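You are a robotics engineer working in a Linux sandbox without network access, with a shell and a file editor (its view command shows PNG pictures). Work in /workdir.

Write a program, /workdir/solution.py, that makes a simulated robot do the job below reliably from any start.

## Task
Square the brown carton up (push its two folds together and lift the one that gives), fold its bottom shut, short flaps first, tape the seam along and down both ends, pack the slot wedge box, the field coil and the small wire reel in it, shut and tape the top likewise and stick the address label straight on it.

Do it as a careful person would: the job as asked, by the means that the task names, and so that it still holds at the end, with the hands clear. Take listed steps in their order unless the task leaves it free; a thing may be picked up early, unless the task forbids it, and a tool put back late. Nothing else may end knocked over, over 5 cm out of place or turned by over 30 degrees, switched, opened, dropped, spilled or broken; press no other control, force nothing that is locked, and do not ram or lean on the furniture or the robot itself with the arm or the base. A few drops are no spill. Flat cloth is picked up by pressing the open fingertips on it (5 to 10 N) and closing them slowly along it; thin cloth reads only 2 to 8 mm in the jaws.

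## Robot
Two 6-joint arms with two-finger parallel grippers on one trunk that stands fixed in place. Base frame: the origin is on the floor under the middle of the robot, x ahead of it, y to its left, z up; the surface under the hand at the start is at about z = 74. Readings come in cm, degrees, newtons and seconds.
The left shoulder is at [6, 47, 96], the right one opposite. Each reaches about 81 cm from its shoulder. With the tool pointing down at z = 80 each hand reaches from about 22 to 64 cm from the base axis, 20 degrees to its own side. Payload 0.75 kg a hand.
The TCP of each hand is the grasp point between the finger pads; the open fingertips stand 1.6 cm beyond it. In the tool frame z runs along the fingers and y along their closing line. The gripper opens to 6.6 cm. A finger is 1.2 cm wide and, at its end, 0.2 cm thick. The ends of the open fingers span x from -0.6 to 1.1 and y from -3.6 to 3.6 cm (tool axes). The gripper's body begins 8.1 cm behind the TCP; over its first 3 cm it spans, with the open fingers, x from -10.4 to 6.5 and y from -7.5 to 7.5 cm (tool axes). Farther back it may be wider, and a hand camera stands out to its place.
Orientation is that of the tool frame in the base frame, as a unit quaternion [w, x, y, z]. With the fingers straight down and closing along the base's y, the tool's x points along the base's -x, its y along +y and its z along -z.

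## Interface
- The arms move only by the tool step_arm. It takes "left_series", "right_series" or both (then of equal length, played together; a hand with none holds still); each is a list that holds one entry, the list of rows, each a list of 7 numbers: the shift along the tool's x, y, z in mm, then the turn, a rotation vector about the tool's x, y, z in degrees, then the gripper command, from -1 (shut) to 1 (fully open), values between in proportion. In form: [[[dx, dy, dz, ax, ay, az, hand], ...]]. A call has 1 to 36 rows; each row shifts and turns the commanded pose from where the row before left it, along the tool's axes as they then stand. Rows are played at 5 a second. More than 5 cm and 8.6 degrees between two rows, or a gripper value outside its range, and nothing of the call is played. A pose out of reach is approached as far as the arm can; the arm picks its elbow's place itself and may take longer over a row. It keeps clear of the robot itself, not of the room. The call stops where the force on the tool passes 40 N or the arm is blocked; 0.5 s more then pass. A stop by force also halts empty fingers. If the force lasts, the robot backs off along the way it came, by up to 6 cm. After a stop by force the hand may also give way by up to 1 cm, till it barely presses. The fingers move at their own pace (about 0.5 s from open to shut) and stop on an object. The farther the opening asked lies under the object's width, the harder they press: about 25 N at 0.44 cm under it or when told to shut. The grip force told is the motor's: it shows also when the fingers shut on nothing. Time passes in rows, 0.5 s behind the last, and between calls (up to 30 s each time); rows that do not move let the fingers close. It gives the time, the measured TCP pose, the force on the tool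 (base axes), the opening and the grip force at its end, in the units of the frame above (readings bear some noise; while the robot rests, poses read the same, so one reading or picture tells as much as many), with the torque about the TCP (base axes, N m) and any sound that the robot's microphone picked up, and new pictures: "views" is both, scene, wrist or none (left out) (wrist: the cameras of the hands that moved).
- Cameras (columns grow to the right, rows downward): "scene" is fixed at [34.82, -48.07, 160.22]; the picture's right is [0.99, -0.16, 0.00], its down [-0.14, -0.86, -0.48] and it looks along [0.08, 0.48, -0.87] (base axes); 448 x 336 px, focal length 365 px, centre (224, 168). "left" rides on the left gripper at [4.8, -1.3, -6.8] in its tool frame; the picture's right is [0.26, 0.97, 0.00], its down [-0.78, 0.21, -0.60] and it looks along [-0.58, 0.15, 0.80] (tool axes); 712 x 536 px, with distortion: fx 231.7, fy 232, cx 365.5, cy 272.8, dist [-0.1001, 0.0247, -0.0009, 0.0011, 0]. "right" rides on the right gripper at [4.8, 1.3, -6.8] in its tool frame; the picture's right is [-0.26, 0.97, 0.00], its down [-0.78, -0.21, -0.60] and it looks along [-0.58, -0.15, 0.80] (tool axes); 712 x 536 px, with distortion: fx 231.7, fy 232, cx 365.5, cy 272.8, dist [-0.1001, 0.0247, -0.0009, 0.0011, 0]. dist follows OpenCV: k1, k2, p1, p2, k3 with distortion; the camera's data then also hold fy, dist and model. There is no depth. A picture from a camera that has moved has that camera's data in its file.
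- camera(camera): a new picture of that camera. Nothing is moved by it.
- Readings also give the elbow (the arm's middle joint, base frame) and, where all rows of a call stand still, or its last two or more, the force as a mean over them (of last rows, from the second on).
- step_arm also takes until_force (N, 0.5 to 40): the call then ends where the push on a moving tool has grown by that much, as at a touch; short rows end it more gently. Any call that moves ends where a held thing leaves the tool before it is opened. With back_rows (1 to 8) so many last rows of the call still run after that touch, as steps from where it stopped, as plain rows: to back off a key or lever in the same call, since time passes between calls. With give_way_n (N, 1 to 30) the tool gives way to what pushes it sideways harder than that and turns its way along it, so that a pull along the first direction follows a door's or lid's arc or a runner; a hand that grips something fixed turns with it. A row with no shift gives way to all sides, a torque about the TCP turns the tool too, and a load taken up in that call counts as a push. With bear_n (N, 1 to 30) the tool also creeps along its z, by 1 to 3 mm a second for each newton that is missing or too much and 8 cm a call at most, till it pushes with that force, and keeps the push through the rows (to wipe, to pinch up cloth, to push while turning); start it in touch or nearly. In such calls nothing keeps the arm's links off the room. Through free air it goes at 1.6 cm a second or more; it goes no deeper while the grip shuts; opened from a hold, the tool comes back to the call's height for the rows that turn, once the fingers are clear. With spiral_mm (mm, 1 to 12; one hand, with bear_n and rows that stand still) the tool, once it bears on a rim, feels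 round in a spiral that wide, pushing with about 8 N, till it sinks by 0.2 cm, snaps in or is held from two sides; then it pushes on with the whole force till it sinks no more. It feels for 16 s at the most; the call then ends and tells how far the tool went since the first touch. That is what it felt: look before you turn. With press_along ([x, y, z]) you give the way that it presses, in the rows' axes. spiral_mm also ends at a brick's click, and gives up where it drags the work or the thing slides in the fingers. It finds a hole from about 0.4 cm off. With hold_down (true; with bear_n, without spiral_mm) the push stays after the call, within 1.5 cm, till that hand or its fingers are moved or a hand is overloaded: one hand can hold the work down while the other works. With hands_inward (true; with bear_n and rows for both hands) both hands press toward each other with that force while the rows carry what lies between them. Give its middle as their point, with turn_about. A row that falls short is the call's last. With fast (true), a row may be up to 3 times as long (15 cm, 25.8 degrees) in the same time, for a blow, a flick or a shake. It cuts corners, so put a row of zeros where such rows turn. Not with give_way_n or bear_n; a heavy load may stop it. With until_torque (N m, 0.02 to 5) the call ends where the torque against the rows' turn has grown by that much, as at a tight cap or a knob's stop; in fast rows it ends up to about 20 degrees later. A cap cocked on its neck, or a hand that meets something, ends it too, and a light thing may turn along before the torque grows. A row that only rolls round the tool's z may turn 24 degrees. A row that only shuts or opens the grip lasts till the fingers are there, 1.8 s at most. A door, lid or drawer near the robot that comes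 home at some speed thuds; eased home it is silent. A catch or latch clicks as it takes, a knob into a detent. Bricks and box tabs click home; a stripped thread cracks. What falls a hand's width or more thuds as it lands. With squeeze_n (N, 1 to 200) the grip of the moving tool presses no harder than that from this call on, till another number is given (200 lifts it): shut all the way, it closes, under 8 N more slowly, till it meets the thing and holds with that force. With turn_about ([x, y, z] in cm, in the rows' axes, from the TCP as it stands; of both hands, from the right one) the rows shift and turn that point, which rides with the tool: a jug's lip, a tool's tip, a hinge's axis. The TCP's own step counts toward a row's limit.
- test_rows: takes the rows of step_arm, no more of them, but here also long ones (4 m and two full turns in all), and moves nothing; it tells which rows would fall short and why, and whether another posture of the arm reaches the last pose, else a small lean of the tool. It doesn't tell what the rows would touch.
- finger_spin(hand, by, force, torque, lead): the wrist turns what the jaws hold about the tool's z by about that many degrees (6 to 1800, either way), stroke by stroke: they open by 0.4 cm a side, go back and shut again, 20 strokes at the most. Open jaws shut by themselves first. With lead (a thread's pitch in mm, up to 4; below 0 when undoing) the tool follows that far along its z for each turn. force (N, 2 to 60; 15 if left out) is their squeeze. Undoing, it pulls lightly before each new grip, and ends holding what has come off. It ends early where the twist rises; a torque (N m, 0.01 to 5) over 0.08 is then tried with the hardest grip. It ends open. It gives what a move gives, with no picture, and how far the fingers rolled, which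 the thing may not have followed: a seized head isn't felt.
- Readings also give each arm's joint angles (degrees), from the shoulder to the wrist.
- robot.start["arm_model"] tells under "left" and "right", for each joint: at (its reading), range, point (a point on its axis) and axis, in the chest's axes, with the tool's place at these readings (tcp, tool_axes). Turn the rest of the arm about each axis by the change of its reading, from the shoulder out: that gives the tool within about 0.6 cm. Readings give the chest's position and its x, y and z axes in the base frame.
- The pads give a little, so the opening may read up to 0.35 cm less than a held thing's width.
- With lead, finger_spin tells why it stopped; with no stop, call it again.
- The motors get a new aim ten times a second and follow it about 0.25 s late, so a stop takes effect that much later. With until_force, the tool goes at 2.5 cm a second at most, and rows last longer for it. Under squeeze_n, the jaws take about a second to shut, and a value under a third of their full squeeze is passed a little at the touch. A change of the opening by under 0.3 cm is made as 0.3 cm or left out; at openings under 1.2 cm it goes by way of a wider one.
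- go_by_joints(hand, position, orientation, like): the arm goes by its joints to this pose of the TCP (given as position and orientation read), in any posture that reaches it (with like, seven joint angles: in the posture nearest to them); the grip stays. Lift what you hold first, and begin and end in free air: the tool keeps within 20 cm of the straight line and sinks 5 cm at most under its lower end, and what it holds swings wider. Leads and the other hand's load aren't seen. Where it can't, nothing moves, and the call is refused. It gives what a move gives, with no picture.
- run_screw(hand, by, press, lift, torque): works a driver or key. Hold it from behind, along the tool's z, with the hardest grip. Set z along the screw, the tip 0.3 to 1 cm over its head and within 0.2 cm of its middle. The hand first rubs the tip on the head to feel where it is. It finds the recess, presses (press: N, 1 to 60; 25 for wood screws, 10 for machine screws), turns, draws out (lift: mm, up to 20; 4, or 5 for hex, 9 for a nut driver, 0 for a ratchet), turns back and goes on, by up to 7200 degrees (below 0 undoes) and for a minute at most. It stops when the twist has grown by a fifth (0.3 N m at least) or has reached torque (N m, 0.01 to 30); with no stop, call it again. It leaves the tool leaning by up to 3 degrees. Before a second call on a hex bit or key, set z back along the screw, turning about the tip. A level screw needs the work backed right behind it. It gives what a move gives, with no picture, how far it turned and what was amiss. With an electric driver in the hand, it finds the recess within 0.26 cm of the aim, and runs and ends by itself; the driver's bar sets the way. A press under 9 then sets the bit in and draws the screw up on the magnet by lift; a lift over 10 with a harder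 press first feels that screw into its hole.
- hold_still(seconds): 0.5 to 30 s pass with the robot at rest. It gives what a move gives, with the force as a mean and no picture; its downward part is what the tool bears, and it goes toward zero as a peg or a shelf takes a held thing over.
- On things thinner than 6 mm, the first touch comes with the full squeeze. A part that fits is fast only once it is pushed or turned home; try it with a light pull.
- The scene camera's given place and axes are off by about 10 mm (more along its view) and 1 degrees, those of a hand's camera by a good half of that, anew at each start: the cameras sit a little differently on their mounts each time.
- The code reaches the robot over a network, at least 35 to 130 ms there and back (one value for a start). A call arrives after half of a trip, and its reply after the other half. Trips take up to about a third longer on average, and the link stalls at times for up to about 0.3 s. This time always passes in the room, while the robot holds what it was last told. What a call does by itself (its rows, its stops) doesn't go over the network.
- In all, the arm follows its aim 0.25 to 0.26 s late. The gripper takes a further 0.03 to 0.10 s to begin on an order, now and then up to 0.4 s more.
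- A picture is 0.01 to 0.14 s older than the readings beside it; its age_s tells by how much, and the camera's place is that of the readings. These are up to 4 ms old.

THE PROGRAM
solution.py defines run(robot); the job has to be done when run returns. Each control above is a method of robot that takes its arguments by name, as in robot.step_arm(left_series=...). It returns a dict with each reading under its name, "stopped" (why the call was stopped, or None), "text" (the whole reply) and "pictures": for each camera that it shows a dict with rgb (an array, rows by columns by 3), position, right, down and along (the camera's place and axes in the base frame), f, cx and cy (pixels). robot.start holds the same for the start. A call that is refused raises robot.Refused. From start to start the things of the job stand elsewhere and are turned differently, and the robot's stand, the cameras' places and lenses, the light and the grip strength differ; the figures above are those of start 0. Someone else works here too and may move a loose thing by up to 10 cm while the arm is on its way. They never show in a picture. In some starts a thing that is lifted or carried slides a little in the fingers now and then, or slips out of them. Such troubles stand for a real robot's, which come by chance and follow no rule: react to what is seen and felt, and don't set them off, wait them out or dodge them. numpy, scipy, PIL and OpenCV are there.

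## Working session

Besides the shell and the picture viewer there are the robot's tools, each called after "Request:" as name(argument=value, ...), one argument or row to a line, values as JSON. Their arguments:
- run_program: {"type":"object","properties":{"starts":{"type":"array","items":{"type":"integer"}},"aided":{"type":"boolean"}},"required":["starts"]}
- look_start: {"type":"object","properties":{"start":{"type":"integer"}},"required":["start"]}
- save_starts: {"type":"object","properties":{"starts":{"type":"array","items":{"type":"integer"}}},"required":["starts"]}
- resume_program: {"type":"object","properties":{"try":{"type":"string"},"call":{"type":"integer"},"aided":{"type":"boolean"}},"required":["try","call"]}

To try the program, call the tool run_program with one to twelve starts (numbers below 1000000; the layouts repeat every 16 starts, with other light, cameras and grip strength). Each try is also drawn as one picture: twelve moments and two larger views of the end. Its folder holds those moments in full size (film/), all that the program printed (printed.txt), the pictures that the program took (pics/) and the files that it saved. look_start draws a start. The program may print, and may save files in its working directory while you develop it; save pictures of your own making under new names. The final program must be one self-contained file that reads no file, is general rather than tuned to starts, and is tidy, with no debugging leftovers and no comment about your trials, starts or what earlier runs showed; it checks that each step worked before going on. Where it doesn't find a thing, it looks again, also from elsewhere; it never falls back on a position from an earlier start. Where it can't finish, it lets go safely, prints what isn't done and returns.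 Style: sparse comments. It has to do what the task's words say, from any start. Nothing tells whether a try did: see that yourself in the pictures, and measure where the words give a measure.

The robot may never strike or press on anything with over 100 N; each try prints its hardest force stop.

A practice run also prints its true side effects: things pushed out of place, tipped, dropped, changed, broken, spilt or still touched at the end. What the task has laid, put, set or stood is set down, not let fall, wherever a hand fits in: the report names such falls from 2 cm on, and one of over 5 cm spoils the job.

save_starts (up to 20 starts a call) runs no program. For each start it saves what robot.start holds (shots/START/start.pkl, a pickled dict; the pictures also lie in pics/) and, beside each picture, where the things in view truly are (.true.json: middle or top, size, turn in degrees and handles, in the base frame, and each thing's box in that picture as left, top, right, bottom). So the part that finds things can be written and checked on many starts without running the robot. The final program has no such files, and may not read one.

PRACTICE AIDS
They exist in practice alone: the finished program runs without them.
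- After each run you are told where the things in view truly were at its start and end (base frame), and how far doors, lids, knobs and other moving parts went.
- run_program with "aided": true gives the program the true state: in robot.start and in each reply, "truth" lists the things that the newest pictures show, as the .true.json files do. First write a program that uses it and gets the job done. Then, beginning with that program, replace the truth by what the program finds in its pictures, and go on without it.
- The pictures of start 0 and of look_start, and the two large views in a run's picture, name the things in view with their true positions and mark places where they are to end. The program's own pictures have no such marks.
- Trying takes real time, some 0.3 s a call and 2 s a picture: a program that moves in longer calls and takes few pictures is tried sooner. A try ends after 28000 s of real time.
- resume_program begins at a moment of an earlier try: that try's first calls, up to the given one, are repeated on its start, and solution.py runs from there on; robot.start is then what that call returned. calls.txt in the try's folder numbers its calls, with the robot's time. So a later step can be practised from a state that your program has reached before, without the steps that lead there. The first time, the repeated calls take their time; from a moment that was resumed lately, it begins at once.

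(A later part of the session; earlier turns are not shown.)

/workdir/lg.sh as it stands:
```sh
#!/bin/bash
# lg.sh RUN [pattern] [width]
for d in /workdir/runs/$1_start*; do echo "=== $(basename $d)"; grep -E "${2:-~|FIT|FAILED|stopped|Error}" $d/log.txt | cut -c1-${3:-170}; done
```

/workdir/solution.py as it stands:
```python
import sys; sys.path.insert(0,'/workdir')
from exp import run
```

```bash
cd /workdir
./lg.sh 097 "gun drop|width|LANDED blue|no view|skip|FAILED|stopped|Error" 150 | awk '!/LANDED/ || $0!=p {print} {p=$0}' | cut -c1-150 | head -90
```

```text
=== 097_start69
   gun drop from 15
   width 2.22
   LANDED blue tape gun #71 [60.8 -44.4 76.9] yaw 87 tilt 0 [[62.0, -53.9, 76.9]]
   LANDED blue tape gun #74 [60.8 -44.4 76.9] yaw 87 tilt 0 [[62.0, -53.9, 76.9]]
   no view the right hand cannot reach [ 55. -43.  95.]
   gun drop from 11
   width 2.22
   LANDED blue tape gun #86 [63.2 -52.8 76.9] yaw 100 tilt 0 [[66.6, -61.7, 76.9]]
   LANDED blue tape gun #89 [63.2 -52.8 76.9] yaw 100 tilt 0 [[66.6, -61.7, 76.9]]
   no view the right hand cannot reach [ 57. -51.  95.]
#90 mv t=121.6 | R[63.3 -56.9 88.6] F[24 -10 -3] w4.9 the right forearm leant on something, up to 32 N stopped in row 19 (right hand): the arm was blo
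#93 mv t=123.5 | R[65.2 -55.7 85.3] F[22 -9 -4] w4.9 the right forearm leant on something, up to 12 N stopped in row 4 (right hand): the arm was block
#95 mv t=127.0 | R[67.5 -55.0 80.9] F[21 -7 -0] w4.8 the right forearm leant on something, up to 17 N stopped in row 3 (right hand): the force on the 
#97 mv t=129.6 | R[67.7 -54.9 80.8] F[21 -8 -1] w4.8 the right forearm leant on something, up to 11 N stopped in row 3 (right hand): the force on the 
   gun drop from 11
#100 mv t=133.9 | R[65.6 -54.6 86.3] F[-14 5 0] w0.3 the right forearm leant on something, up to 8 N stopped in row 3 (right hand): the force on the t
   width 0.33
   LANDED blue tape gun #104 [64.5 -52.5 76.9] yaw 104 tilt 0 [[68.4, -61.2, 76.9]]
   LANDED blue tape gun #107 [64.5 -52.5 76.9] yaw 104 tilt 0 [[68.4, -61.2, 76.9]]
   no view the right hand cannot reach [ 59. -51.  95.]
=== 097_start70
   gun drop from 15
#68 mv t=83.5 | R[57.7 -44.1 97.1] F[-7 2 -2] w0.3 stopped in row 4 (right hand): the held thing left the tool; the commanded pose is now the measured
   width 0.33
   LANDED blue tape gun #72 [59.5 -47.6 76.9] yaw 84 tilt 0 [[60.3, -57.1, 76.9]]
   LANDED blue tape gun #75 [59.5 -47.6 76.9] yaw 84 tilt 0 [[60.3, -57.1, 76.9]]
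   no view the right hand cannot reach [ 54. -46.  95.]
   gun drop from 17
#83 mv t=106.7 | R[60.2 -53.7 97.5] F[4 -3 1] w0.2 stopped in row 5 (right hand): the held thing left the tool; the commanded pose is now the measured
   width 0.23
   LANDED blue tape gun #87 [67.9 -56.3 76.9] yaw 91 tilt 0 [[69.9, -65.6, 76.9]]
   LANDED blue tape gun #90 [67.9 -56.3 76.9] yaw 91 tilt 0 [[69.9, -65.6, 76.9]]
   no view the right hand cannot reach [ 63. -54.  95.]
#91 mv t=119.5 | R[67.5 -60.2 90.1] F[20 -8 -1] w4.9 the right forearm leant on something, up to 18 N stopped in row 18 (right hand): the arm was bloc
#94 mv t=121.0 | R[68.0 -59.7 89.0] F[-5 2 -5] w4.9 the right forearm leant on something, up to 16 N stopped in row 3 (right hand): the arm was blocke
#96 mv t=125.1 | R[71.8 -58.4 82.5] F[1 -2 2] w4.9 the right forearm leant on something, up to 26 N stopped in row 3 (right hand): the force on the to
#98 mv t=127.5 | R[71.9 -58.4 82.5] F[-4 -1 2] w4.9 the right forearm leant on something, up to 18 N stopped in row 3 (right hand): the force on the t
#100 mv t=131.3 | R[70.4 -57.3 90.6] F[-15 6 0] w0.0 the right forearm leant on something, up to 16 N stopped in row 9 (right hand): the arm was block
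   gun drop from 18
#101 mv t=132.6 | R[70.3 -57.2 92.6] F[-4 1 0] w0.0 the right forearm leant on something, up to 13 N stopped in row 4 (right hand): the arm was blocke
   width 0.0
   LANDED blue tape gun #105 [69.7 -55.5 76.9] yaw 95 tilt 0 [[72.2, -64.7, 76.9]]
   LANDED blue tape gun #108 [69.7 -55.5 76.9] yaw 95 tilt 0 [[72.2, -64.7, 76.9]]
   no view the right hand cannot reach [ 64. -53.  95.]
=== 097_start73
   gun drop from 12
#71 mv t=88.6 | R[55.9 -43.4 96.6] F[-3 -0 0] w0.0 stopped in row 6 (right hand): the held thing left the tool; the commanded pose is now the measured
   width 0.0
   LANDED blue tape gun #75 [57.2 -51.9 76.9] yaw 79 tilt 0 [[57.0, -61.4, 76.9]]
   LANDED blue tape gun #78 [57.2 -51.9 76.9] yaw 79 tilt 0 [[57.0, -61.4, 76.9]]
   no view the right hand cannot reach [ 51. -50.  95.]
#82 mv t=104.5 | R[58.1 -53.8 83.6] F[2 0 -3] w5.0 stopped in row 4 (right hand): the force on the tool passed its limit at 40 N (the readings are fro
#84 mv t=107.7 | R[59.3 -53.9 80.5] F[-1 1 1] w5.0 stopped in row 3 (right hand): the force on the tool passed its limit at 49 N (the readings are fro
#86 mv t=110.0 | R[59.4 -53.9 80.5] F[2 -1 3] w5.0 stopped in row 3 (right hand): the force on the tool passed its limit at 42 N (the readings are fro
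   gun drop from 16
   width 0.0
   LANDED blue tape gun #93 [58.2 -51.7 76.9] yaw 81 tilt 0 [[58.5, -61.2, 76.9]]
   LANDED blue tape gun #96 [58.2 -51.7 76.9] yaw 81 tilt 0 [[58.5, -61.2, 76.9]]
   no view the right hand cannot reach [ 52. -50.  95.]
#100 mv t=131.8 | R[59.5 -53.9 81.5] F[6 -2 -3] w5.0 stopped in row 4 (right hand): the force on the tool passed its limit at 40 N (the readings are f
#102 mv t=135.1 | R[60.4 -54.0 80.1] F[-0 0 -0] w5.0 stopped in row 3 (right hand): the force on the tool passed its limit at 43 N (the readings are f
#104 mv t=137.7 | R[60.5 -54.0 80.0] F[-2 0 0] w5.0 stopped in row 3 (right hand): the force on the tool passed its limit at 40 N (the readings are fr
   gun drop from 16
   width 0.0
   LANDED blue tape gun #111 [58.8 -51.2 76.9] yaw 82 tilt 0 [[59.1, -60.7, 76.9]]
   LANDED blue tape gun #114 [58.8 -51.2 76.9] yaw 82 tilt 0 [[59.1, -60.7, 76.9]]
   no view the right hand cannot reach [ 53. -50.  95.]
=== 097_start76
   gun drop from 10
#67 mv t=84.7 | R[56.2 -42.9 96.7] F[-3 1 -2] w0.9 stopped in row 6 (right hand): the held thing left the tool; the commanded pose is now the measured
   width 0.9
   LANDED blue tape gun #71 [61.5 -47.8 76.9] yaw 98 tilt 0 [[64.6, -56.8, 76.9]]
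   LANDED blue tape gun #74 [61.5 -47.8 76.9] yaw 98 tilt 0 [[64.6, -56.8, 76.9]]
   no view the right hand cannot reach [ 55. -47.  95.]
   gun drop from 15
#82 mv t=107.4 | R[63.9 -53.1 96.9] F[-3 2 -1] w0.9 stopped in row 6 (right hand): the held thing left the tool; the commanded pose is now the measure
   width 0.93
   LANDED blue tape gun #86 [52.4 -66.1 76.4] yaw 172 tilt 164 [[61.3, -69.1, 74.8]]
   LANDED blue tape gun #89 [52.4 -66.1 76.4] yaw 172 tilt 164 [[61.3, -69.1, 74.8]]
   no view the right hand cannot reach [ 47. -63.  95.]
=== 097_start77
   gun drop from 10
#67 mv t=83.9 | R[56.5 -43.7 97.4] F[6 -2 2] w1.4 stopped in row 6 (right hand): the held thing left the tool; the commanded pose is now the measured 
   width 1.44
   LANDED blue tape gun #71 [57.9 -44.3 76.9] yaw 84 tilt 0 [[58.6, -53.8, 76.9]]
   LANDED blue tape gun #74 [57.9 -44.3 76.9] yaw 84 tilt 0 [[58.6, -53.8, 76.9]]
   no view the right hand cannot reach [ 53. -43.  96.]
   gun drop from 10
#82 mv t=107.1 | R[59.2 -50.7 96.1] F[1 -1 -0] w0.0 stopped in row 5 (right hand): the held thing left the tool; the commanded pose is now the measure
```

```bash
cd /workdir; ls; wc -l core.py vis.py job.py sol_096.py; python3 assemble.py /tmp/chk.py; cmp /tmp/chk.py sol_096.py && echo same
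```

```text
__pycache__
assemble.py
cal.py
core.py
core_079.py
core_081.py
core_082.py
dev.py
dry.py
e040.py
e041.py
e043.py
e045.py
e046.py
e047.py
e048.py
e050.py
e058.py
e059.py
e060.py
e061.py
e062.py
e068.py
e083.py
e089.py
e091.py
e092.py
e093.py
e095.py
e097.py
ed.py
ends.py
exp.py
exp_full.py
harness.py
harness_bak.py
insides.py
job.py
job_078.py
job_079.py
job_081.py
job_082.py
job_087.py
job_088.py
job_092.py
lg.sh
lib.py
mont.py
off.py
pics
pr.sh
runs
shots
sol_088.py
sol_094.py
sol_096.py
solution.py
start0
stub.py
t1.py
t2.py
t3.py
tapes.py
tmp
tp.sh
vdev.py
vis.py
vis_081.py
vis_082.py
   411 core.py
   411 vis.py
   864 job.py
  1680 sol_096.py
  3366 total
1680 lines
same
```

```bash
cd /workdir; cat core.py vis.py
```

```text
import re
import numpy as np
import cv2
from scipy.linalg import block_diag
from scipy.spatial.transform import Rotation

HANDS = ("left", "right")
X, Y, Z = np.eye(3)
DOWN = np.diag([-1.0, 1.0, -1.0])


class Failed(Exception):
    pass


# ---------------------------------------------------------------- geometry

def vec(*a):
    return np.array(a, float)


def cos(degrees):
    return np.cos(np.radians(degrees))


def sin(degrees):
    return np.sin(np.radians(degrees))


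def unit(v):
    v = np.asarray(v, float)
    return v / np.linalg.norm(v)


def rot(axis, degrees):
    return Rotation.from_rotvec(unit(axis) * degrees, degrees=True).as_matrix()


def rotvec(R):
    return Rotation.from_matrix(R).as_rotvec(degrees=True)


def from_rotvec(v):
    return Rotation.from_rotvec(v, degrees=True).as_matrix()


def heading(v):
    return np.degrees(np.arctan2(v[1], v[0]))


def wrap(a, period=360.0):
    return (a + period / 2) % period - period / 2


def tool(z, y):
    """Tool axes with the fingers along z, closing as nearly as possible along y."""
    z = unit(z)
    y = unit(y - z * np.dot(y, z))
    return np.column_stack([np.cross(y, z), y, z])


class Pose:
    """A place and axes; for a hand also the force it is to push with there."""

    def __init__(self, p=(0, 0, 0), R=np.eye(3), push=(0, 0, 0)):
        self.p, self.R, self.push = np.array(p, float), np.array(R, float), np.array(push, float)

    def pushing(self, force):
        return Pose(self.p, self.R, force)

    def __matmul__(self, o):
        if isinstance(o, Pose):
            return Pose(self.p + self.R @ o.p, self.R @ o.R)
        return self.p + np.asarray(o, float) @ self.R.T

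    def __add__(self, shift):
        return Pose(self.p + shift, self.R, self.push)

    def __sub__(self, shift):
        return Pose(self.p - shift, self.R, self.push)

    def inv(self):
        return Pose(-self.R.T @ self.p, self.R.T)

    def back(self, cm):
        return self + self.R[:, 2] * -cm

    def turned(self, axis, degrees, about=None):
        about = self.p if about is None else about
        Q = rot(axis, degrees)
        return Pose(about + Q @ (self.p - about), Q @ self.R, self.push)

    def toward(self, o, t):
        return Pose(self.p + t * (o.p - self.p), self.R @ from_rotvec(t * rotvec(self.R.T @ o.R)),
                    self.push + t * (o.push - self.push))

    def gap(self, o):
        return np.linalg.norm(o.p - self.p), np.linalg.norm(rotvec(self.R.T @ o.R))


def slipped(pose, slip, pivot):
    Q = from_rotvec(slip[3:])
    return Pose(pivot + slip[:3] + Q @ (pose.p - pivot), Q @ pose.R, pose.push)


# ---------------------------------------------------------------- arms

UPPER, UPPER_BEND, FORE, HAND_LEN = 30.59, 11.2, 30.0, 20.0
LIMITS = np.array([[-175, 175], [-104, 70], [2, 178], [-175, 175], [-105, 126], [-175, 175]], float)


def side(hand):
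    return 1 if hand == "left" else -1


def shoulder(hand):
    return vec(6, 47 * side(hand), 96)


def joints_for(hand, pose, near=None):
    """Joint angles that reach the pose: those next to `near`, else with the wrist bent the usual way."""
    s = -side(hand)
    w = pose.p - HAND_LEN * pose.R[:, 2] - shoulder(hand)
    d = np.linalg.norm(w)
    if d > UPPER + FORE - 0.05:
        return None
    az = heading(w)
    slope = np.degrees(np.arctan2(np.hypot(w[0], w[1]), w[2]))
    a = np.degrees(np.arccos(np.clip((UPPER ** 2 + d * d - FORE ** 2) / (2 * UPPER * d), -1, 1)))
    b = np.degrees(np.arccos(np.clip((FORE ** 2 + d * d - UPPER ** 2) / (2 * FORE * d), -1, 1)))
    q2 = slope - a - UPPER_BEND
    M = (rot(Z, az) @ rot(Y, slope + b)).T @ pose.R
    bend = np.degrees(np.arccos(np.clip(M[2, 2], -1, 1)))
    r1, r2 = heading(M[:, 2]), np.degrees(np.arctan2(M[2, 1], -M[2, 0]))
    both = [vec(s * az, q2, slope + b - q2, wrap(s * r1 + k), m * bend, wrap(s * r2 + k))
            for k, m in ((0, 1), (180, -1))]
    if near is None:
        return both[0]
    for q in both:
        q[[3, 5]] = near[[3, 5]] + wrap(q[[3, 5]] - near[[3, 5]])
    return min(both, key=lambda q: np.abs(q - near)[3:].sum())


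def arm_frames(hand, q):
    """Tool pose, and each joint's axis and a point on it."""
    s = -side(hand)
    R1 = rot(Z, s * q[0])
    elbow = shoulder(hand) + UPPER * (R1 @ rot(Y, q[1] + UPPER_BEND))[:, 2]
    R3 = R1 @ rot(Y, q[1] + q[2])
    wrist = elbow + FORE * R3[:, 2]
    R5 = R3 @ rot(Z, s * q[3]) @ rot(Y, q[4])
    axes = np.array([s * Z, R1[:, 1], R1[:, 1], s * R3[:, 2], R5[:, 1], s * R5[:, 2]])
    points = np.array([shoulder(hand), shoulder(hand), elbow, wrist, wrist, wrist])
    return Pose(wrist + HAND_LEN * R5[:, 2], R5 @ rot(Z, s * q[5])), axes, points


def joint_room(q):
    return -99.0 if q is None else float(np.minimum(q - LIMITS[:, 0], LIMITS[:, 1] - q).min())


def within_reach(hand, pose, point):
    """The pose, leaned toward the shoulder about that point of the tool where the arm is too short for it."""
    pivot = pose @ point
    axis = np.cross(pose.back(HAND_LEN).p - pivot, shoulder(hand) - pivot)
    for degrees in np.arange(0, 30, 0.5):
        leaned = pose.turned(axis, degrees, pivot)
        if np.linalg.norm(leaned.back(HAND_LEN).p - shoulder(hand)) < 59.8 and joints_for(hand, leaned)[1] < 68.5:
            return leaned
    return pose


def swing(hand, q0, goal):
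    """Poses from the joints q0 to the goal: the TCP goes straight while the wrist joints turn evenly."""
    q1 = joints_for(hand, goal)
    if joint_room(q1) < 0:
        raise Failed(f"the {hand} hand cannot reach {np.round(goal.p)}")
    p0, way = arm_frames(hand, q0)[0].p, []
    for t in np.linspace(0, 1, 13)[1:-1]:
        q = q0 + t * (q1 - q0)
        for _ in range(6):
            pose, axes, points = arm_frames(hand, q)
            J = np.radians(np.cross(axes[:3], pose.p - points[:3]).T)
            q[:3] += np.linalg.solve(J.T @ J + 0.003 * np.eye(3), J.T @ (p0 + t * (goal.p - p0) - pose.p))
            q[2] = max(q[2], 22)
        way.append(arm_frames(hand, q)[0])
    return way + [goal]


def grip_for(width):
    return float(np.clip(width / 3.3 - 1, -1, 1))


TIP = vec(0.3, 0, 1.6)
STICTION = vec(0.17, 0.62, 0.45, 0.17, 0.15, 0.13)
SAG = vec(0, 0.020, 0.023, 0.04, 0.035, 0.03)
GIVE = vec(0.787, 0.2, 0.2, 0.743, 0.35, 1.5) / 100


def command_for(hand, q, drift, push=(0, 0, 0), load=None):
    """The pose to ask for so that the soft joints, moving the ways in `drift`, come to rest at q."""
    pose, axes, points = arm_frames(hand, q)
    lever = np.einsum("ij,ij->i", axes, np.cross(pose @ vec(-1.5, 0, -11) - points, -Z))
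    torque = np.einsum("ij,ij->i", axes, np.cross(pose @ (TIP if load is None else load[2]) - points, push))
    if load is not None:
        torque += np.einsum("ij,ij->i", axes, np.cross(pose @ load[1] - points, load[0] * Z))
    return arm_frames(hand, q + STICTION * drift - SAG * lever + GIVE * torque)[0]


def turning(axes, arms):
    """What turns about the axes do to a point at the end of the arms."""
    return np.vstack([np.radians(np.cross(axes, arms)).T, axes.T])


class Errors:
    """What the readings hide: the scene camera's place and, per arm, its joints' zeros, its seat and its camera."""
    AT = {"left": 6, "right": 24}

    def __init__(self):
        arm = [0.7, 0.7, 0.7, 4, 2, 4] + [0.5, 0.5, 0.4, 0.6, 0.6, 0.8] + [0.5] * 6
        self.mean, self.spread = np.zeros(42), np.diag(vec(0.7, 0.7, 1, 0.7, 0.7, 0.7, *arm, *arm) ** 2)

    def on_tool(self, hand, q):
        pose, axes, points = arm_frames(hand, q)
        effect = np.zeros((6, 42))
        effect[:, self.AT[hand]:][:, :12] = np.hstack([turning(axes, pose.p - points), np.eye(6, 3),
                                                       turning(np.eye(3), pose.p - shoulder(hand))])
        return effect

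    def on_camera(self, hand, pose, eye):
        effect = np.zeros((6, 42))
        effect[:, self.AT[hand] + 12:][:, :6] = np.hstack([np.eye(6, 3) @ pose.R, turning(pose.R.T, pose.p - eye)])
        return effect


class Rig:
    """Turns true poses into rows, making up for the readings' errors and the joints' sag and friction."""

    def __init__(self, robot):
        self.robot, self.last, self.errors = robot, robot.start, Errors()
        self.grip, self.heard = {h: 1.0 for h in HANDS}, []
        self.drift = {h: np.zeros(6) for h in HANDS}
        self.load = {h: None for h in HANDS}
        self.wanted = {h: self.read(h) for h in HANDS}
        self.asked = {h: command_for(h, self.joints(h), 0) for h in HANDS}

    def read(self, hand):
        w, x, y, z = self.last[hand + "_orientation"]
        return Pose(self.last[hand + "_position"], Rotation.from_quat([x, y, z, w]).as_matrix())

    def joints(self, hand):
        return np.delete(np.array(self.last[hand + "_joint angles"], float), 2)

    def width(self, hand):
        return self.last[hand + "_gripper_width"]

    def truly(self, hand, pose):
        return slipped(pose, self.errors.on_tool(hand, self.joints(hand)) @ self.errors.mean, pose.p)

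    def at(self, hand):
        return self.truly(hand, self.read(hand))

    def aim(self, hand):
        return self.truly(hand, self.wanted[hand])

    def touching(self, hand):
        """Where the hand has come to rest on something; further moves and pushes count from there."""
        self.wanted[hand] = self.read(hand).pushing(self.wanted[hand].push)
        return self.at(hand)

    def reachable(self, hand, pose):
        return within_reach(hand, pose, 0 * Z if self.load[hand] is None else self.load[hand][2])

    def as_read(self, hand, pose, near=None):
        """The reading at which the hand is truly at the pose, and its joints."""
        q = joints_for(hand, self.reachable(hand, pose), near)
        for _ in range(2):
            if q is None:
                raise Failed(f"the {hand} hand cannot reach {np.round(pose.p)}")
            read = self.reachable(hand, slipped(pose, -self.errors.on_tool(hand, q) @ self.errors.mean, pose.p))
            q = joints_for(hand, read, q)
        return read, q

    def call(self, name, **kw):
        self.last = getattr(self.robot, name)(**kw)
        self.heard += re.findall("rip|snap", "".join(re.findall("heard:.*", self.last["text"])))
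        return self.last

    def move(self, **kw):
        """Play waypoints (left=..., right=...): each a Pose, a grip value or (Pose, grip)."""
        ways = {}
        for h in [h for h in HANDS if h in kw]:
            items, ways[h] = kw.pop(h), []
            pose, grip, q = self.wanted[h], self.grip[h], self.joints(h)
            for item in items if isinstance(items, list) else [items]:
                for part in item if isinstance(item, tuple) else (item,):
                    if isinstance(part, Pose):
                        pose, q = self.as_read(h, part, q)
                    else:
                        grip = part
                ways[h].append((pose, grip))
        return self.follow(ways, **kw)

    def follow(self, ways, speed=12.0, spin=32.0, rest=0, **kw):
        now = {h: (self.wanted[h], self.grip[h]) for h in ways}
        steps = {h: [] for h in ways}
        for i in range(max(map(len, ways.values()))):
            goal, n = {h: w[min(i, len(w) - 1)] for h, w in ways.items()}, 1
            for h in ways:
                cm, deg = now[h][0].gap(goal[h][0])
                newtons = np.linalg.norm(goal[h][0].push - now[h][0].push)
                n = max(n, int(np.ceil(max(cm * 5 / speed, deg * 5 / spin, newtons / 5) - 1e-6)))
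            for h in ways:
                steps[h] += [(now[h][0].toward(goal[h][0], (k + 1) / n), goal[h][1]) for k in range(n)]
            now = goal
        rows = {h: self.compensate(h, steps[h] + [now[h]] * rest) for h in ways}
        total = len(next(iter(rows.values())))
        size = int(np.ceil(total / np.ceil(total / 36)))
        return all(self.play({h: r[i:i + size] for h, r in rows.items()}, **kw) for i in range(0, total, size))

    def wanted_joints(self, hand):
        q = joints_for(hand, self.wanted[hand], self.joints(hand))
        return self.joints(hand) if q is None else q

    def compensate(self, hand, steps):
        q, drift, asked, out = self.wanted_joints(hand), self.drift[hand], self.asked[hand], []
        for pose, grip in steps:
            pose = self.reachable(hand, pose)
            new = joints_for(hand, pose, q)
            if joint_room(new) < 0:
                raise Failed(f"the {hand} hand cannot reach {np.round(pose.p)}")
            drift = np.clip(drift + (new - q) / 0.12, -1, 1)
            q, want = new, command_for(hand, new, drift, pose.push, self.load[hand])
            cm, deg = asked.gap(want)
            asked = asked.toward(want, 1 / max(1, cm / 4.95, deg / 8.5))
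            out.append((asked, grip, pose, drift))
        return out

    def play(self, rows, **kw):
        for h, chunk in rows.items():
            poses = [self.asked[h]] + [row[0] for row in chunk]
            shifts = [a.inv() @ b for a, b in zip(poses, poses[1:])]
            kw[h + "_series"] = [[[float(v) for v in (*(10 * d.p), *rotvec(d.R), row[1])]
                                  for d, row in zip(shifts, chunk)]]
        reply = self.call("step_arm", views="none", **kw)
        cut = bool(reply["stopped"]) or "commanded pose" in reply["text"] or "out of reach" in reply["text"]
        for h, chunk in rows.items():
            self.asked[h], self.grip[h], self.wanted[h], self.drift[h] = chunk[-1]
        if cut:
            self.learn(*rows, gain=1)
        return not cut

    def learn(self, *hands, gain=0.8):
        """In free air: take what is left of the error into the idea of the commanded pose."""
        for h in hands:
            q = joints_for(h, self.read(h), self.joints(h))
            q = self.joints(h) if q is None else q
            self.asked[h] = self.asked[h].toward(command_for(h, q, self.drift[h], load=self.load[h]), gain)
            self.wanted[h] = self.read(h)

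    def settle(self, hands, tol):
        goals = {h: self.wanted[h] for h in hands}
        self.learn(*hands)
        for _ in range(3 if tol else 0):
            off = {h: [(g, self.grip[h])] for h, g in goals.items()
                   if self.read(h).gap(g)[0] > tol or self.read(h).gap(g)[1] > 5 * tol}
            if not off:
                break
            self.follow(off)
            self.learn(*off)

    def go(self, tol=None, **kw):
        """A move through free air; with tol, repeated until the readings are that near the goal."""
        done = self.move(**kw)
        self.settle([h for h in HANDS if h in kw], tol)
        return done

    def travel(self, grip=None, tol=None, speed=20, **goals):
        """A free move that may turn the hands far."""
        ways = {h: [(pose, self.grip[h] if grip is None else grip)
                    for pose in swing(h, self.wanted_joints(h), self.as_read(h, goal)[0])] for h, goal in goals.items()}
        done = self.follow(ways, speed=speed, spin=38)
        self.settle(list(goals), tol)
< truncated lines 383-519 >
... / (np.linalg.norm(along, axis=1, keepdims=True) + 1e-9)
        probe = np.float32(np.clip(uv[:, None] + normal[:, None] * vec(-2.5, 2.5)[:, None], -1e4, 1e4))
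        one, other = cv2.remap(mask, probe[..., 0], probe[..., 1], cv2.INTER_NEAREST).T > 0
        depth = (shot.pose.inv() @ points)[:, 2]
        keep = (one != other) & (depth > 2) & np.all((uv > 5) & (uv < vec(*mask.shape[::-1]) - 6), 1)
        self.normal = (normal * np.where(one, 1, -1)[:, None])[keep]
        self.a, self.b, self.t, self.uv = self.a[keep], self.b[keep], self.t[keep], uv[keep]
        self.share = np.repeat(lengths / count / step, count)[keep]
        self.scale = shot.K[0, 0] / np.linalg.norm(points[keep] - shot.pose.p, axis=1)

    def points(self, faces, t=None):
        corners, t = np.concatenate(faces), self.t if t is None else t
        return corners[self.a] * (1 - t) + corners[self.b] * t

    def match(self, shot, colour, reach, hidden):
        """Pixels from each point to the colour's edge, whether one was found, and whether it could be seen."""
        w, most = 3, int(min(60, reach * self.scale.max())) + 2
        line = self.uv[:, None] + self.normal[:, None] * np.arange(-most - w + 0.5, most + w + 3)[:, None]
        total = np.pad(np.cumsum(shot.read(colour, line), 1), ((0, 0), (1, 0)))
        blind = np.pad(np.cumsum(shot.read(hidden, line, 1.0), 1), ((0, 0), (1, 0)))
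        at = np.arange(w, 2 * most + w + 1)
        off = (at - most - w) / (reach * self.scale[:, None] + 2)
        step = (2 * total[:, at] - total[:, at - w] - total[:, at + w]) / w
        step[(blind[:, at + w + 3] - blind[:, at] > 2.5) | (np.abs(off) > 1)] = 0
        rows, best = np.arange(len(line)), np.argmax(step - 0.3 * off ** 2, 1)
        shift = best - most - w + total[rows, best + 2 * w] - total[rows, best]
        found = step[rows, best] > 0.5
        return shift, found, found | (blind[:, most + 2 * w + 3] - blind[:, most] < 2.5)


def search(shots, model, values, radius, turns, cell):
    """The place (values[:3]: x, y, turn) within radius where the model's outline fits the views best."""
    grid = np.stack(np.meshgrid(*[np.arange(-int(radius / cell), radius / cell + 0.01) * cell] * 2, [0]), -1).reshape(-1, 3)
    best = (-np.inf, values)
    for turn in turns:
        tried = values + np.eye(len(values))[2] * turn
        score = -0.02 * np.linalg.norm(grid, axis=1) ** 2 / radius - 0.005 * abs(turn)
        for shot, (faces, colour, hidden) in product(shots, model(tried)):
            line = Outline(shot, faces, 2 * cell)
            if len(line.t):
                uv = shot.project(line.points(faces) + grid[:, None])
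                gap = line.normal * (0.8 * cell * line.scale[:, None] + 1)
                clear = 1 - np.maximum(shot.read(hidden, uv - gap, 1.0), shot.read(hidden, uv + gap, 1.0))
                edge = shot.read(colour, uv - gap) - shot.read(colour, uv + gap)
                score = score + (clear * (edge - 0.2)) @ line.share
        if score.max() > best[0]:
            best = (score.max(), tried + np.pad(grid[score.argmax(), :2], (0, len(values) - 2)))
    return best


def align(shot, model, values):
    """Shift a view whose place is still doubtful so that the model lies on what it shows."""
    seen = search([shot], model, values, 6, range(-8, 9, 4), 0.7)[1]
    pose = placed(values) @ placed(seen).inv() @ shot.pose
    Q = pose.R @ shot.told.R.T
    shot.correct(np.r_[pose.p - shot.pivot - Q @ (shot.told.p - shot.pivot), rotvec(Q)])


def refine(shots, model, values, expected, doubt, slips, spread, reach):
    """Fit the model's values and the views' slips to the edges, both drawn toward what is expected of them."""
    values, free = np.array(values, float), np.flatnonzero(doubt)
    prior = block_diag(np.diag(np.array(doubt, float)[free] ** -2), np.linalg.inv(spread))
    for reach in np.geomspace(reach, 0.45, 4 + int(2 * reach)):
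        parts = model(values)
        nudged = [model(values + 0.05 * np.eye(len(values))[i]) for i in free]
        rows, misses, grades = [np.zeros((0, len(prior)))], [np.zeros(0)], []
        for k, shot in enumerate(shots):
            good = visible = 0
            for j, (faces, colour, hidden) in enumerate(parts):
                line = Outline(shot, faces, 0.6)
                if not len(line.t):
                    continue
                shift, found, seen = line.match(shot, colour, reach, hidden)
                across = lambda points: ((shot.project(points) - line.uv) * line.normal).sum(1) / 0.05
                J, points, slip = np.zeros((len(shift), len(prior))), line.points(faces), shot.slip
                for i, other in enumerate(nudged):
                    J[:, i] = across(line.points(other[j][0]))
                for i in range(6):
                    shot.correct(slip + 0.05 * np.eye(6)[i])
                    J[:, len(free) + 6 * k + i] = across(points)
                shot.correct(slip)
                noise = 0.25 * line.scale + 1.2
                rows.append((J / noise[:, None])[found])
                misses.append((shift / noise)[found])
                good, visible = good + (found & (np.abs(shift) < 1.3 * noise)).sum(), visible + seen.sum()
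            grades.append((good, visible))
        J, miss, step = np.vstack(rows), np.concatenate(misses), np.zeros(len(prior))
        pull = np.concatenate([(expected - values)[free], slips - np.concatenate([s.slip for s in shots])])
        for soft in (4 * reach, 2 * reach, 1.3 * reach, 1.3 * reach):
            trust = 1 / (1 + ((miss - J @ step) / soft) ** 2)
            known = J.T @ (J * trust[:, None]) + prior
            step = np.linalg.solve(known, J.T @ (miss * trust) + prior @ pull)
        values[free] += step[:len(free)]
        for k, shot in enumerate(shots):
            shot.correct(shot.slip + step[len(free) + 6 * k:][:6])
    return values, np.array(grades), np.linalg.inv(known)[len(free):, len(free):]


class Fit:
    """A model laid on some shots. Kept, it also teaches the calibration."""

    def __init__(self, errors, shots, model, values, doubt, expected=None, reach=2.0):
        self.errors, self.shots = errors, shots
        self.effect = np.vstack([s.effect for s in shots])
        self.slips = self.effect @ errors.mean
        self.spread = self.effect @ errors.spread @ self.effect.T + np.diag(np.concatenate([s.play for s in shots]) ** 2)
        self.values, self.grades, self.left = refine(shots, model, values, values if expected is None else expected,
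                                                     doubt, self.slips, self.spread, reach)
        self.change = np.concatenate([s.slip for s in shots]) - self.slips
        self.surprise = self.change @ np.linalg.solve(self.spread, self.change)
        self.count = self.grades[:, 0].sum()
        self.grade = self.count / max(self.grades[:, 1].sum(), 1)
        self.clearest = np.max(self.grades[:, 0] / np.maximum(self.grades[:, 1], 40))

    def keep(self):
        gain = self.errors.spread @ self.effect.T @ np.linalg.inv(self.spread)
        self.errors.mean = self.errors.mean + gain @ self.change
        self.errors.spread = self.errors.spread - gain @ (self.spread - self.left) @ gain.T
        return self.values


# ---------------------------------------------------------------- shapes

LONG, WIDE, HIGH, FLAP = 10.67, 7.67, 5.06, 7.6


def placed(values, z=0.0):
    return Pose((values[0], values[1], z), rot(Z, values[2]))


def cuboid(lo, hi):
    c = np.array([[x, y, z] for x in (lo[0], hi[0]) for y in (lo[1], hi[1]) for z in (lo[2], hi[2])])
    return [c[list(i)] for i in ((0, 1, 3, 2), (4, 5, 7, 6), (0, 1, 5, 4), (2, 3, 7, 6), (0, 2, 6, 4), (1, 3, 7, 5))]


def tube(skew, upper, lower):
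    """Faces of the carton about its middle: x along it, z through it. Flaps (+x, +y, -x, -y): degrees inward."""
    long, wide = 10.5 * X + 0.3 * rot(Z, -skew)[:, 0], 7.5 * rot(Z, -skew)[:, 1] + 0.3 * Y
    ring = [long - wide, long + wide, wide - long, -long - wide]
    faces = []
    for i in range(4):
        a, b, high = ring[i], ring[(i + 1) % 4], HIGH if i % 2 else HIGH - 0.38
        faces.append(np.array([a - high * Z, b - high * Z, b + high * Z, a + high * Z]))
        along = unit(b - a)
        a, b = a + 0.45 * along, b - 0.45 * along
        for up, angles in ((Z, upper), (-Z, lower)):
            out = FLAP * (cos(angles[i]) * up + sin(angles[i]) * np.cross(Z, along))
            faces.append(np.array([a, b, b + out, a + out]) + high * up)
    return faces


def fingers(pose, width):
    faces = []
    for s in (-1, 1):
        tip, root = [[vec(0.3 + x * (0.56 + 0.23 * d), s * (width / 2 + y * d), 1.6 - d)
                      for x, y in ((-1, 0.06), (1, 0.06), (1, 0.39), (-1, 0.39))] for d in (0.01, 3)]
        faces += [pose @ np.array([tip[i - 1], tip[i], root[i], root[i - 1]]) for i in range(4)]
    return lambda v: [(faces, "dark", "none")]


def flat_carton(v):
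    """Its x runs from the right fold to the left one."""
    panels = ((18, -3, 0.1, 0.1, 12.7), (-3, -18, 0.1, 0.7, 12.35), (18, 3, 0.7, 1.25, 12.35), (3, -18, 1.25, 1.25, 12.7))
    return [([placed(v, TABLE) @ [[a, -w, low], [a, w, low], [b, w, high], [b, -w, high]]
              for a, b, low, high, w in panels], "card", "hidden")]


def lying_carton(v, lower=0):
    """Values: the middle and turn of the wall it lies on, and the skew. The end toward the robot is open."""
    frame = placed(v, TABLE + 0.35) @ Pose(7.5 * vec(sin(v[3]), 0, cos(v[3])), rot(X, -90))
    return [([frame @ f for f in tube(-v[3], [0] * 4, [lower] * 4)], "card", "hidden")]


def standing_carton(v, lower=0):
    """Values: x, y, turn, skew and the four upper flaps."""
    frame = placed(v, TABLE + HIGH + (0.15 if lower else FLAP + 0.05))
    return [([frame @ f for f in tube(v[3], v[4:8], [lower] * 4)], "card", "hidden")]


def disc(x, y, z, radius):
    a = np.radians(np.arange(0, 360, 20))
    return np.column_stack([x + radius * np.cos(a), y + radius * np.sin(a), np.full(len(a), z)])


def drum(x, y, low, high, radius):
    a, b = disc(x, y, low, radius), disc(x, y, high, radius)
    return [a, b] + [np.array([a[i - 1], a[i], b[i], b[i - 1]]) for i in range(len(a))]


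def plate(x0, x1, y0, y1, z):
    return np.array([[x0, y0, z], [x1, y0, z], [x1, y1, z], [x0, y1, z]])


def posed(frame, *parts):
    return [([frame @ f for f in faces], colour, hidden) for faces, colour, hidden in parts]


def board(v):
    return posed(placed(v, TABLE), ([plate(-8.7, 8.7, -9.15, 9.15, 0.5)], "teal", "hidden"))


def feeder(v):
    """About the middle of its label, x from the label's free end toward the feeder's back."""
    return posed(placed(v, LABEL_HEIGHT), ([plate(-5, 5, -3, 3, 0)], "white", "none"),
                 (cuboid((-2, -6, -7.5), (9.2, 6, -0.1)), "slate", "white"))


def gun_at(frame):
    """Its x runs toward the nose, its z along the roll's axle."""
    return posed(frame, (drum(3.55, 0.88, -2.3, 2.2, 5.4), "orange", "hidden"),
                 ([disc(3.55, 0.88, 2.3, 3.6)], "blue", "hidden"),
                 (cuboid((-15, -2.62, -1.35), (-2.6, -0.72, 1.35)), "blue", "hidden"))


def lying_gun(v):
    return gun_at(placed(v, TABLE + 2.9))


def wedge_box(v, floor):
    """The last value tells whether it stands on its narrow side."""
    half, high = (1.5, 4.2) if v[3] else (2.1, 3.0)
    return posed(placed(v, floor + high), ([plate(-4.25, 4.25, -half, -0.45 * half, 0)], "green", "hidden"),
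                 ([plate(-4.25, 4.25, -0.45 * half, half, 0)], "white", "hidden"))


def coil(v, floor):
    top = disc(0, 0, 0, 0.9) @ rot(Z, 10)
    return posed(placed(v, floor + 3.2), ([top + np.sign(top.round(3)) * (1.7, 1.2, 0)], "cream", "hidden"))


def reel(v, floor):
    return posed(placed(v, floor + 3.8), ([disc(0, 0, 0, 2.6)], "coal", "none"),
                 ([plate(-1.4, 1.4, -0.5, 0.5, 0)], "white", "none"))


def label_at(frame):
    return posed(frame, ([plate(-5, 5, -3, 3, 0)], "white", "hidden"))


# ---------------------------------------------------------------- looking

class Eyes(Rig):
    def __init__(self, robot):
        super().__init__(robot)
        self.white = {}

    def shot(self, camera, pic=None):
        pic = pic or self.robot.camera(camera=camera)["pictures"][camera]
        if camera == "scene":
            shot = Shot(pic, self.white.get(camera), np.eye(6, 42), np.full(6, 0.02))
        else:
            hand = self.read(camera)
            effect = self.errors.on_camera(camera, hand, vec(*pic["position"]))
            shot = Shot(pic, self.white.get(camera), effect + self.errors.on_tool(camera, self.joints(camera)),
                        vec(0.15, 0.15, 0.15, 0.35, 0.35, 0.35), hand.p)
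        self.white.setdefault(camera, shot.white)
        shot.correct(shot.effect @ self.errors.mean)
        return shot

    def shots(self, *cameras):
        return [self.shot(c) for c in cameras]

    def learn_mount(self, hand, shot):
        """Where the open fingers show tells how the camera sits on the hand."""
        view = copy(shot)
        view.effect, view.play = self.errors.on_camera(hand, self.read(hand), shot.told.p), np.full(6, 0.12)
        view.correct(view.effect @ self.errors.mean)
        fit = Fit(self.errors, [view], fingers(self.read(hand), self.width(hand)), np.zeros(1), [0], reach=1.5)
        if fit.grade > 0.6 and fit.surprise < 20:
            fit.keep()

    def match(self, shots, model, guesses, doubt, radius, turns, cell, lead=0):
        """The fit from the best of the guesses; the first one has a lead over the others."""
        for shot in shots:
            shot.correct(shot.effect @ self.errors.mean)
        rough = [s for s in shots if np.trace(s.effect @ self.errors.spread @ s.effect.T) > 12]
        found = [search([s for s in shots if s not in rough] or shots, model, guess, radius, turns, cell)
                 for guess in np.atleast_2d(np.array(guesses, float))]
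        values = found[np.argmax([score + lead * (i == 0) for i, (score, _) in enumerate(found)])][1]
        for shot in rough:
            align(shot, model, values)
        fit = Fit(self.errors, shots, model, values, doubt, reach=2.5 * cell)
        self.report(fit, model)
        return fit

    def best_fit(self, shots, model, starts, *how):
        fits = []
        for start in starts:
            for shot in shots:
                shot.correct(shot.effect @ self.errors.mean)
            fits.append(Fit(self.errors, shots, model, start, *how))
        fit = max(fits, key=lambda fit: fit.grade)
        self.report(fit, model)
        return fit

    def find(self, shots, *how):
        """The model's values as the shots show them, or None."""
        fit = self.match(shots, *how)
        if (fit.grade < 0.6 and fit.clearest < 0.68) or fit.count < 15:
            return None
        return fit.keep() if fit.grade > 0.75 and fit.surprise < 8 + 7 * len(shots) else fit.values

    def report(self, fit, model):
        pass
```

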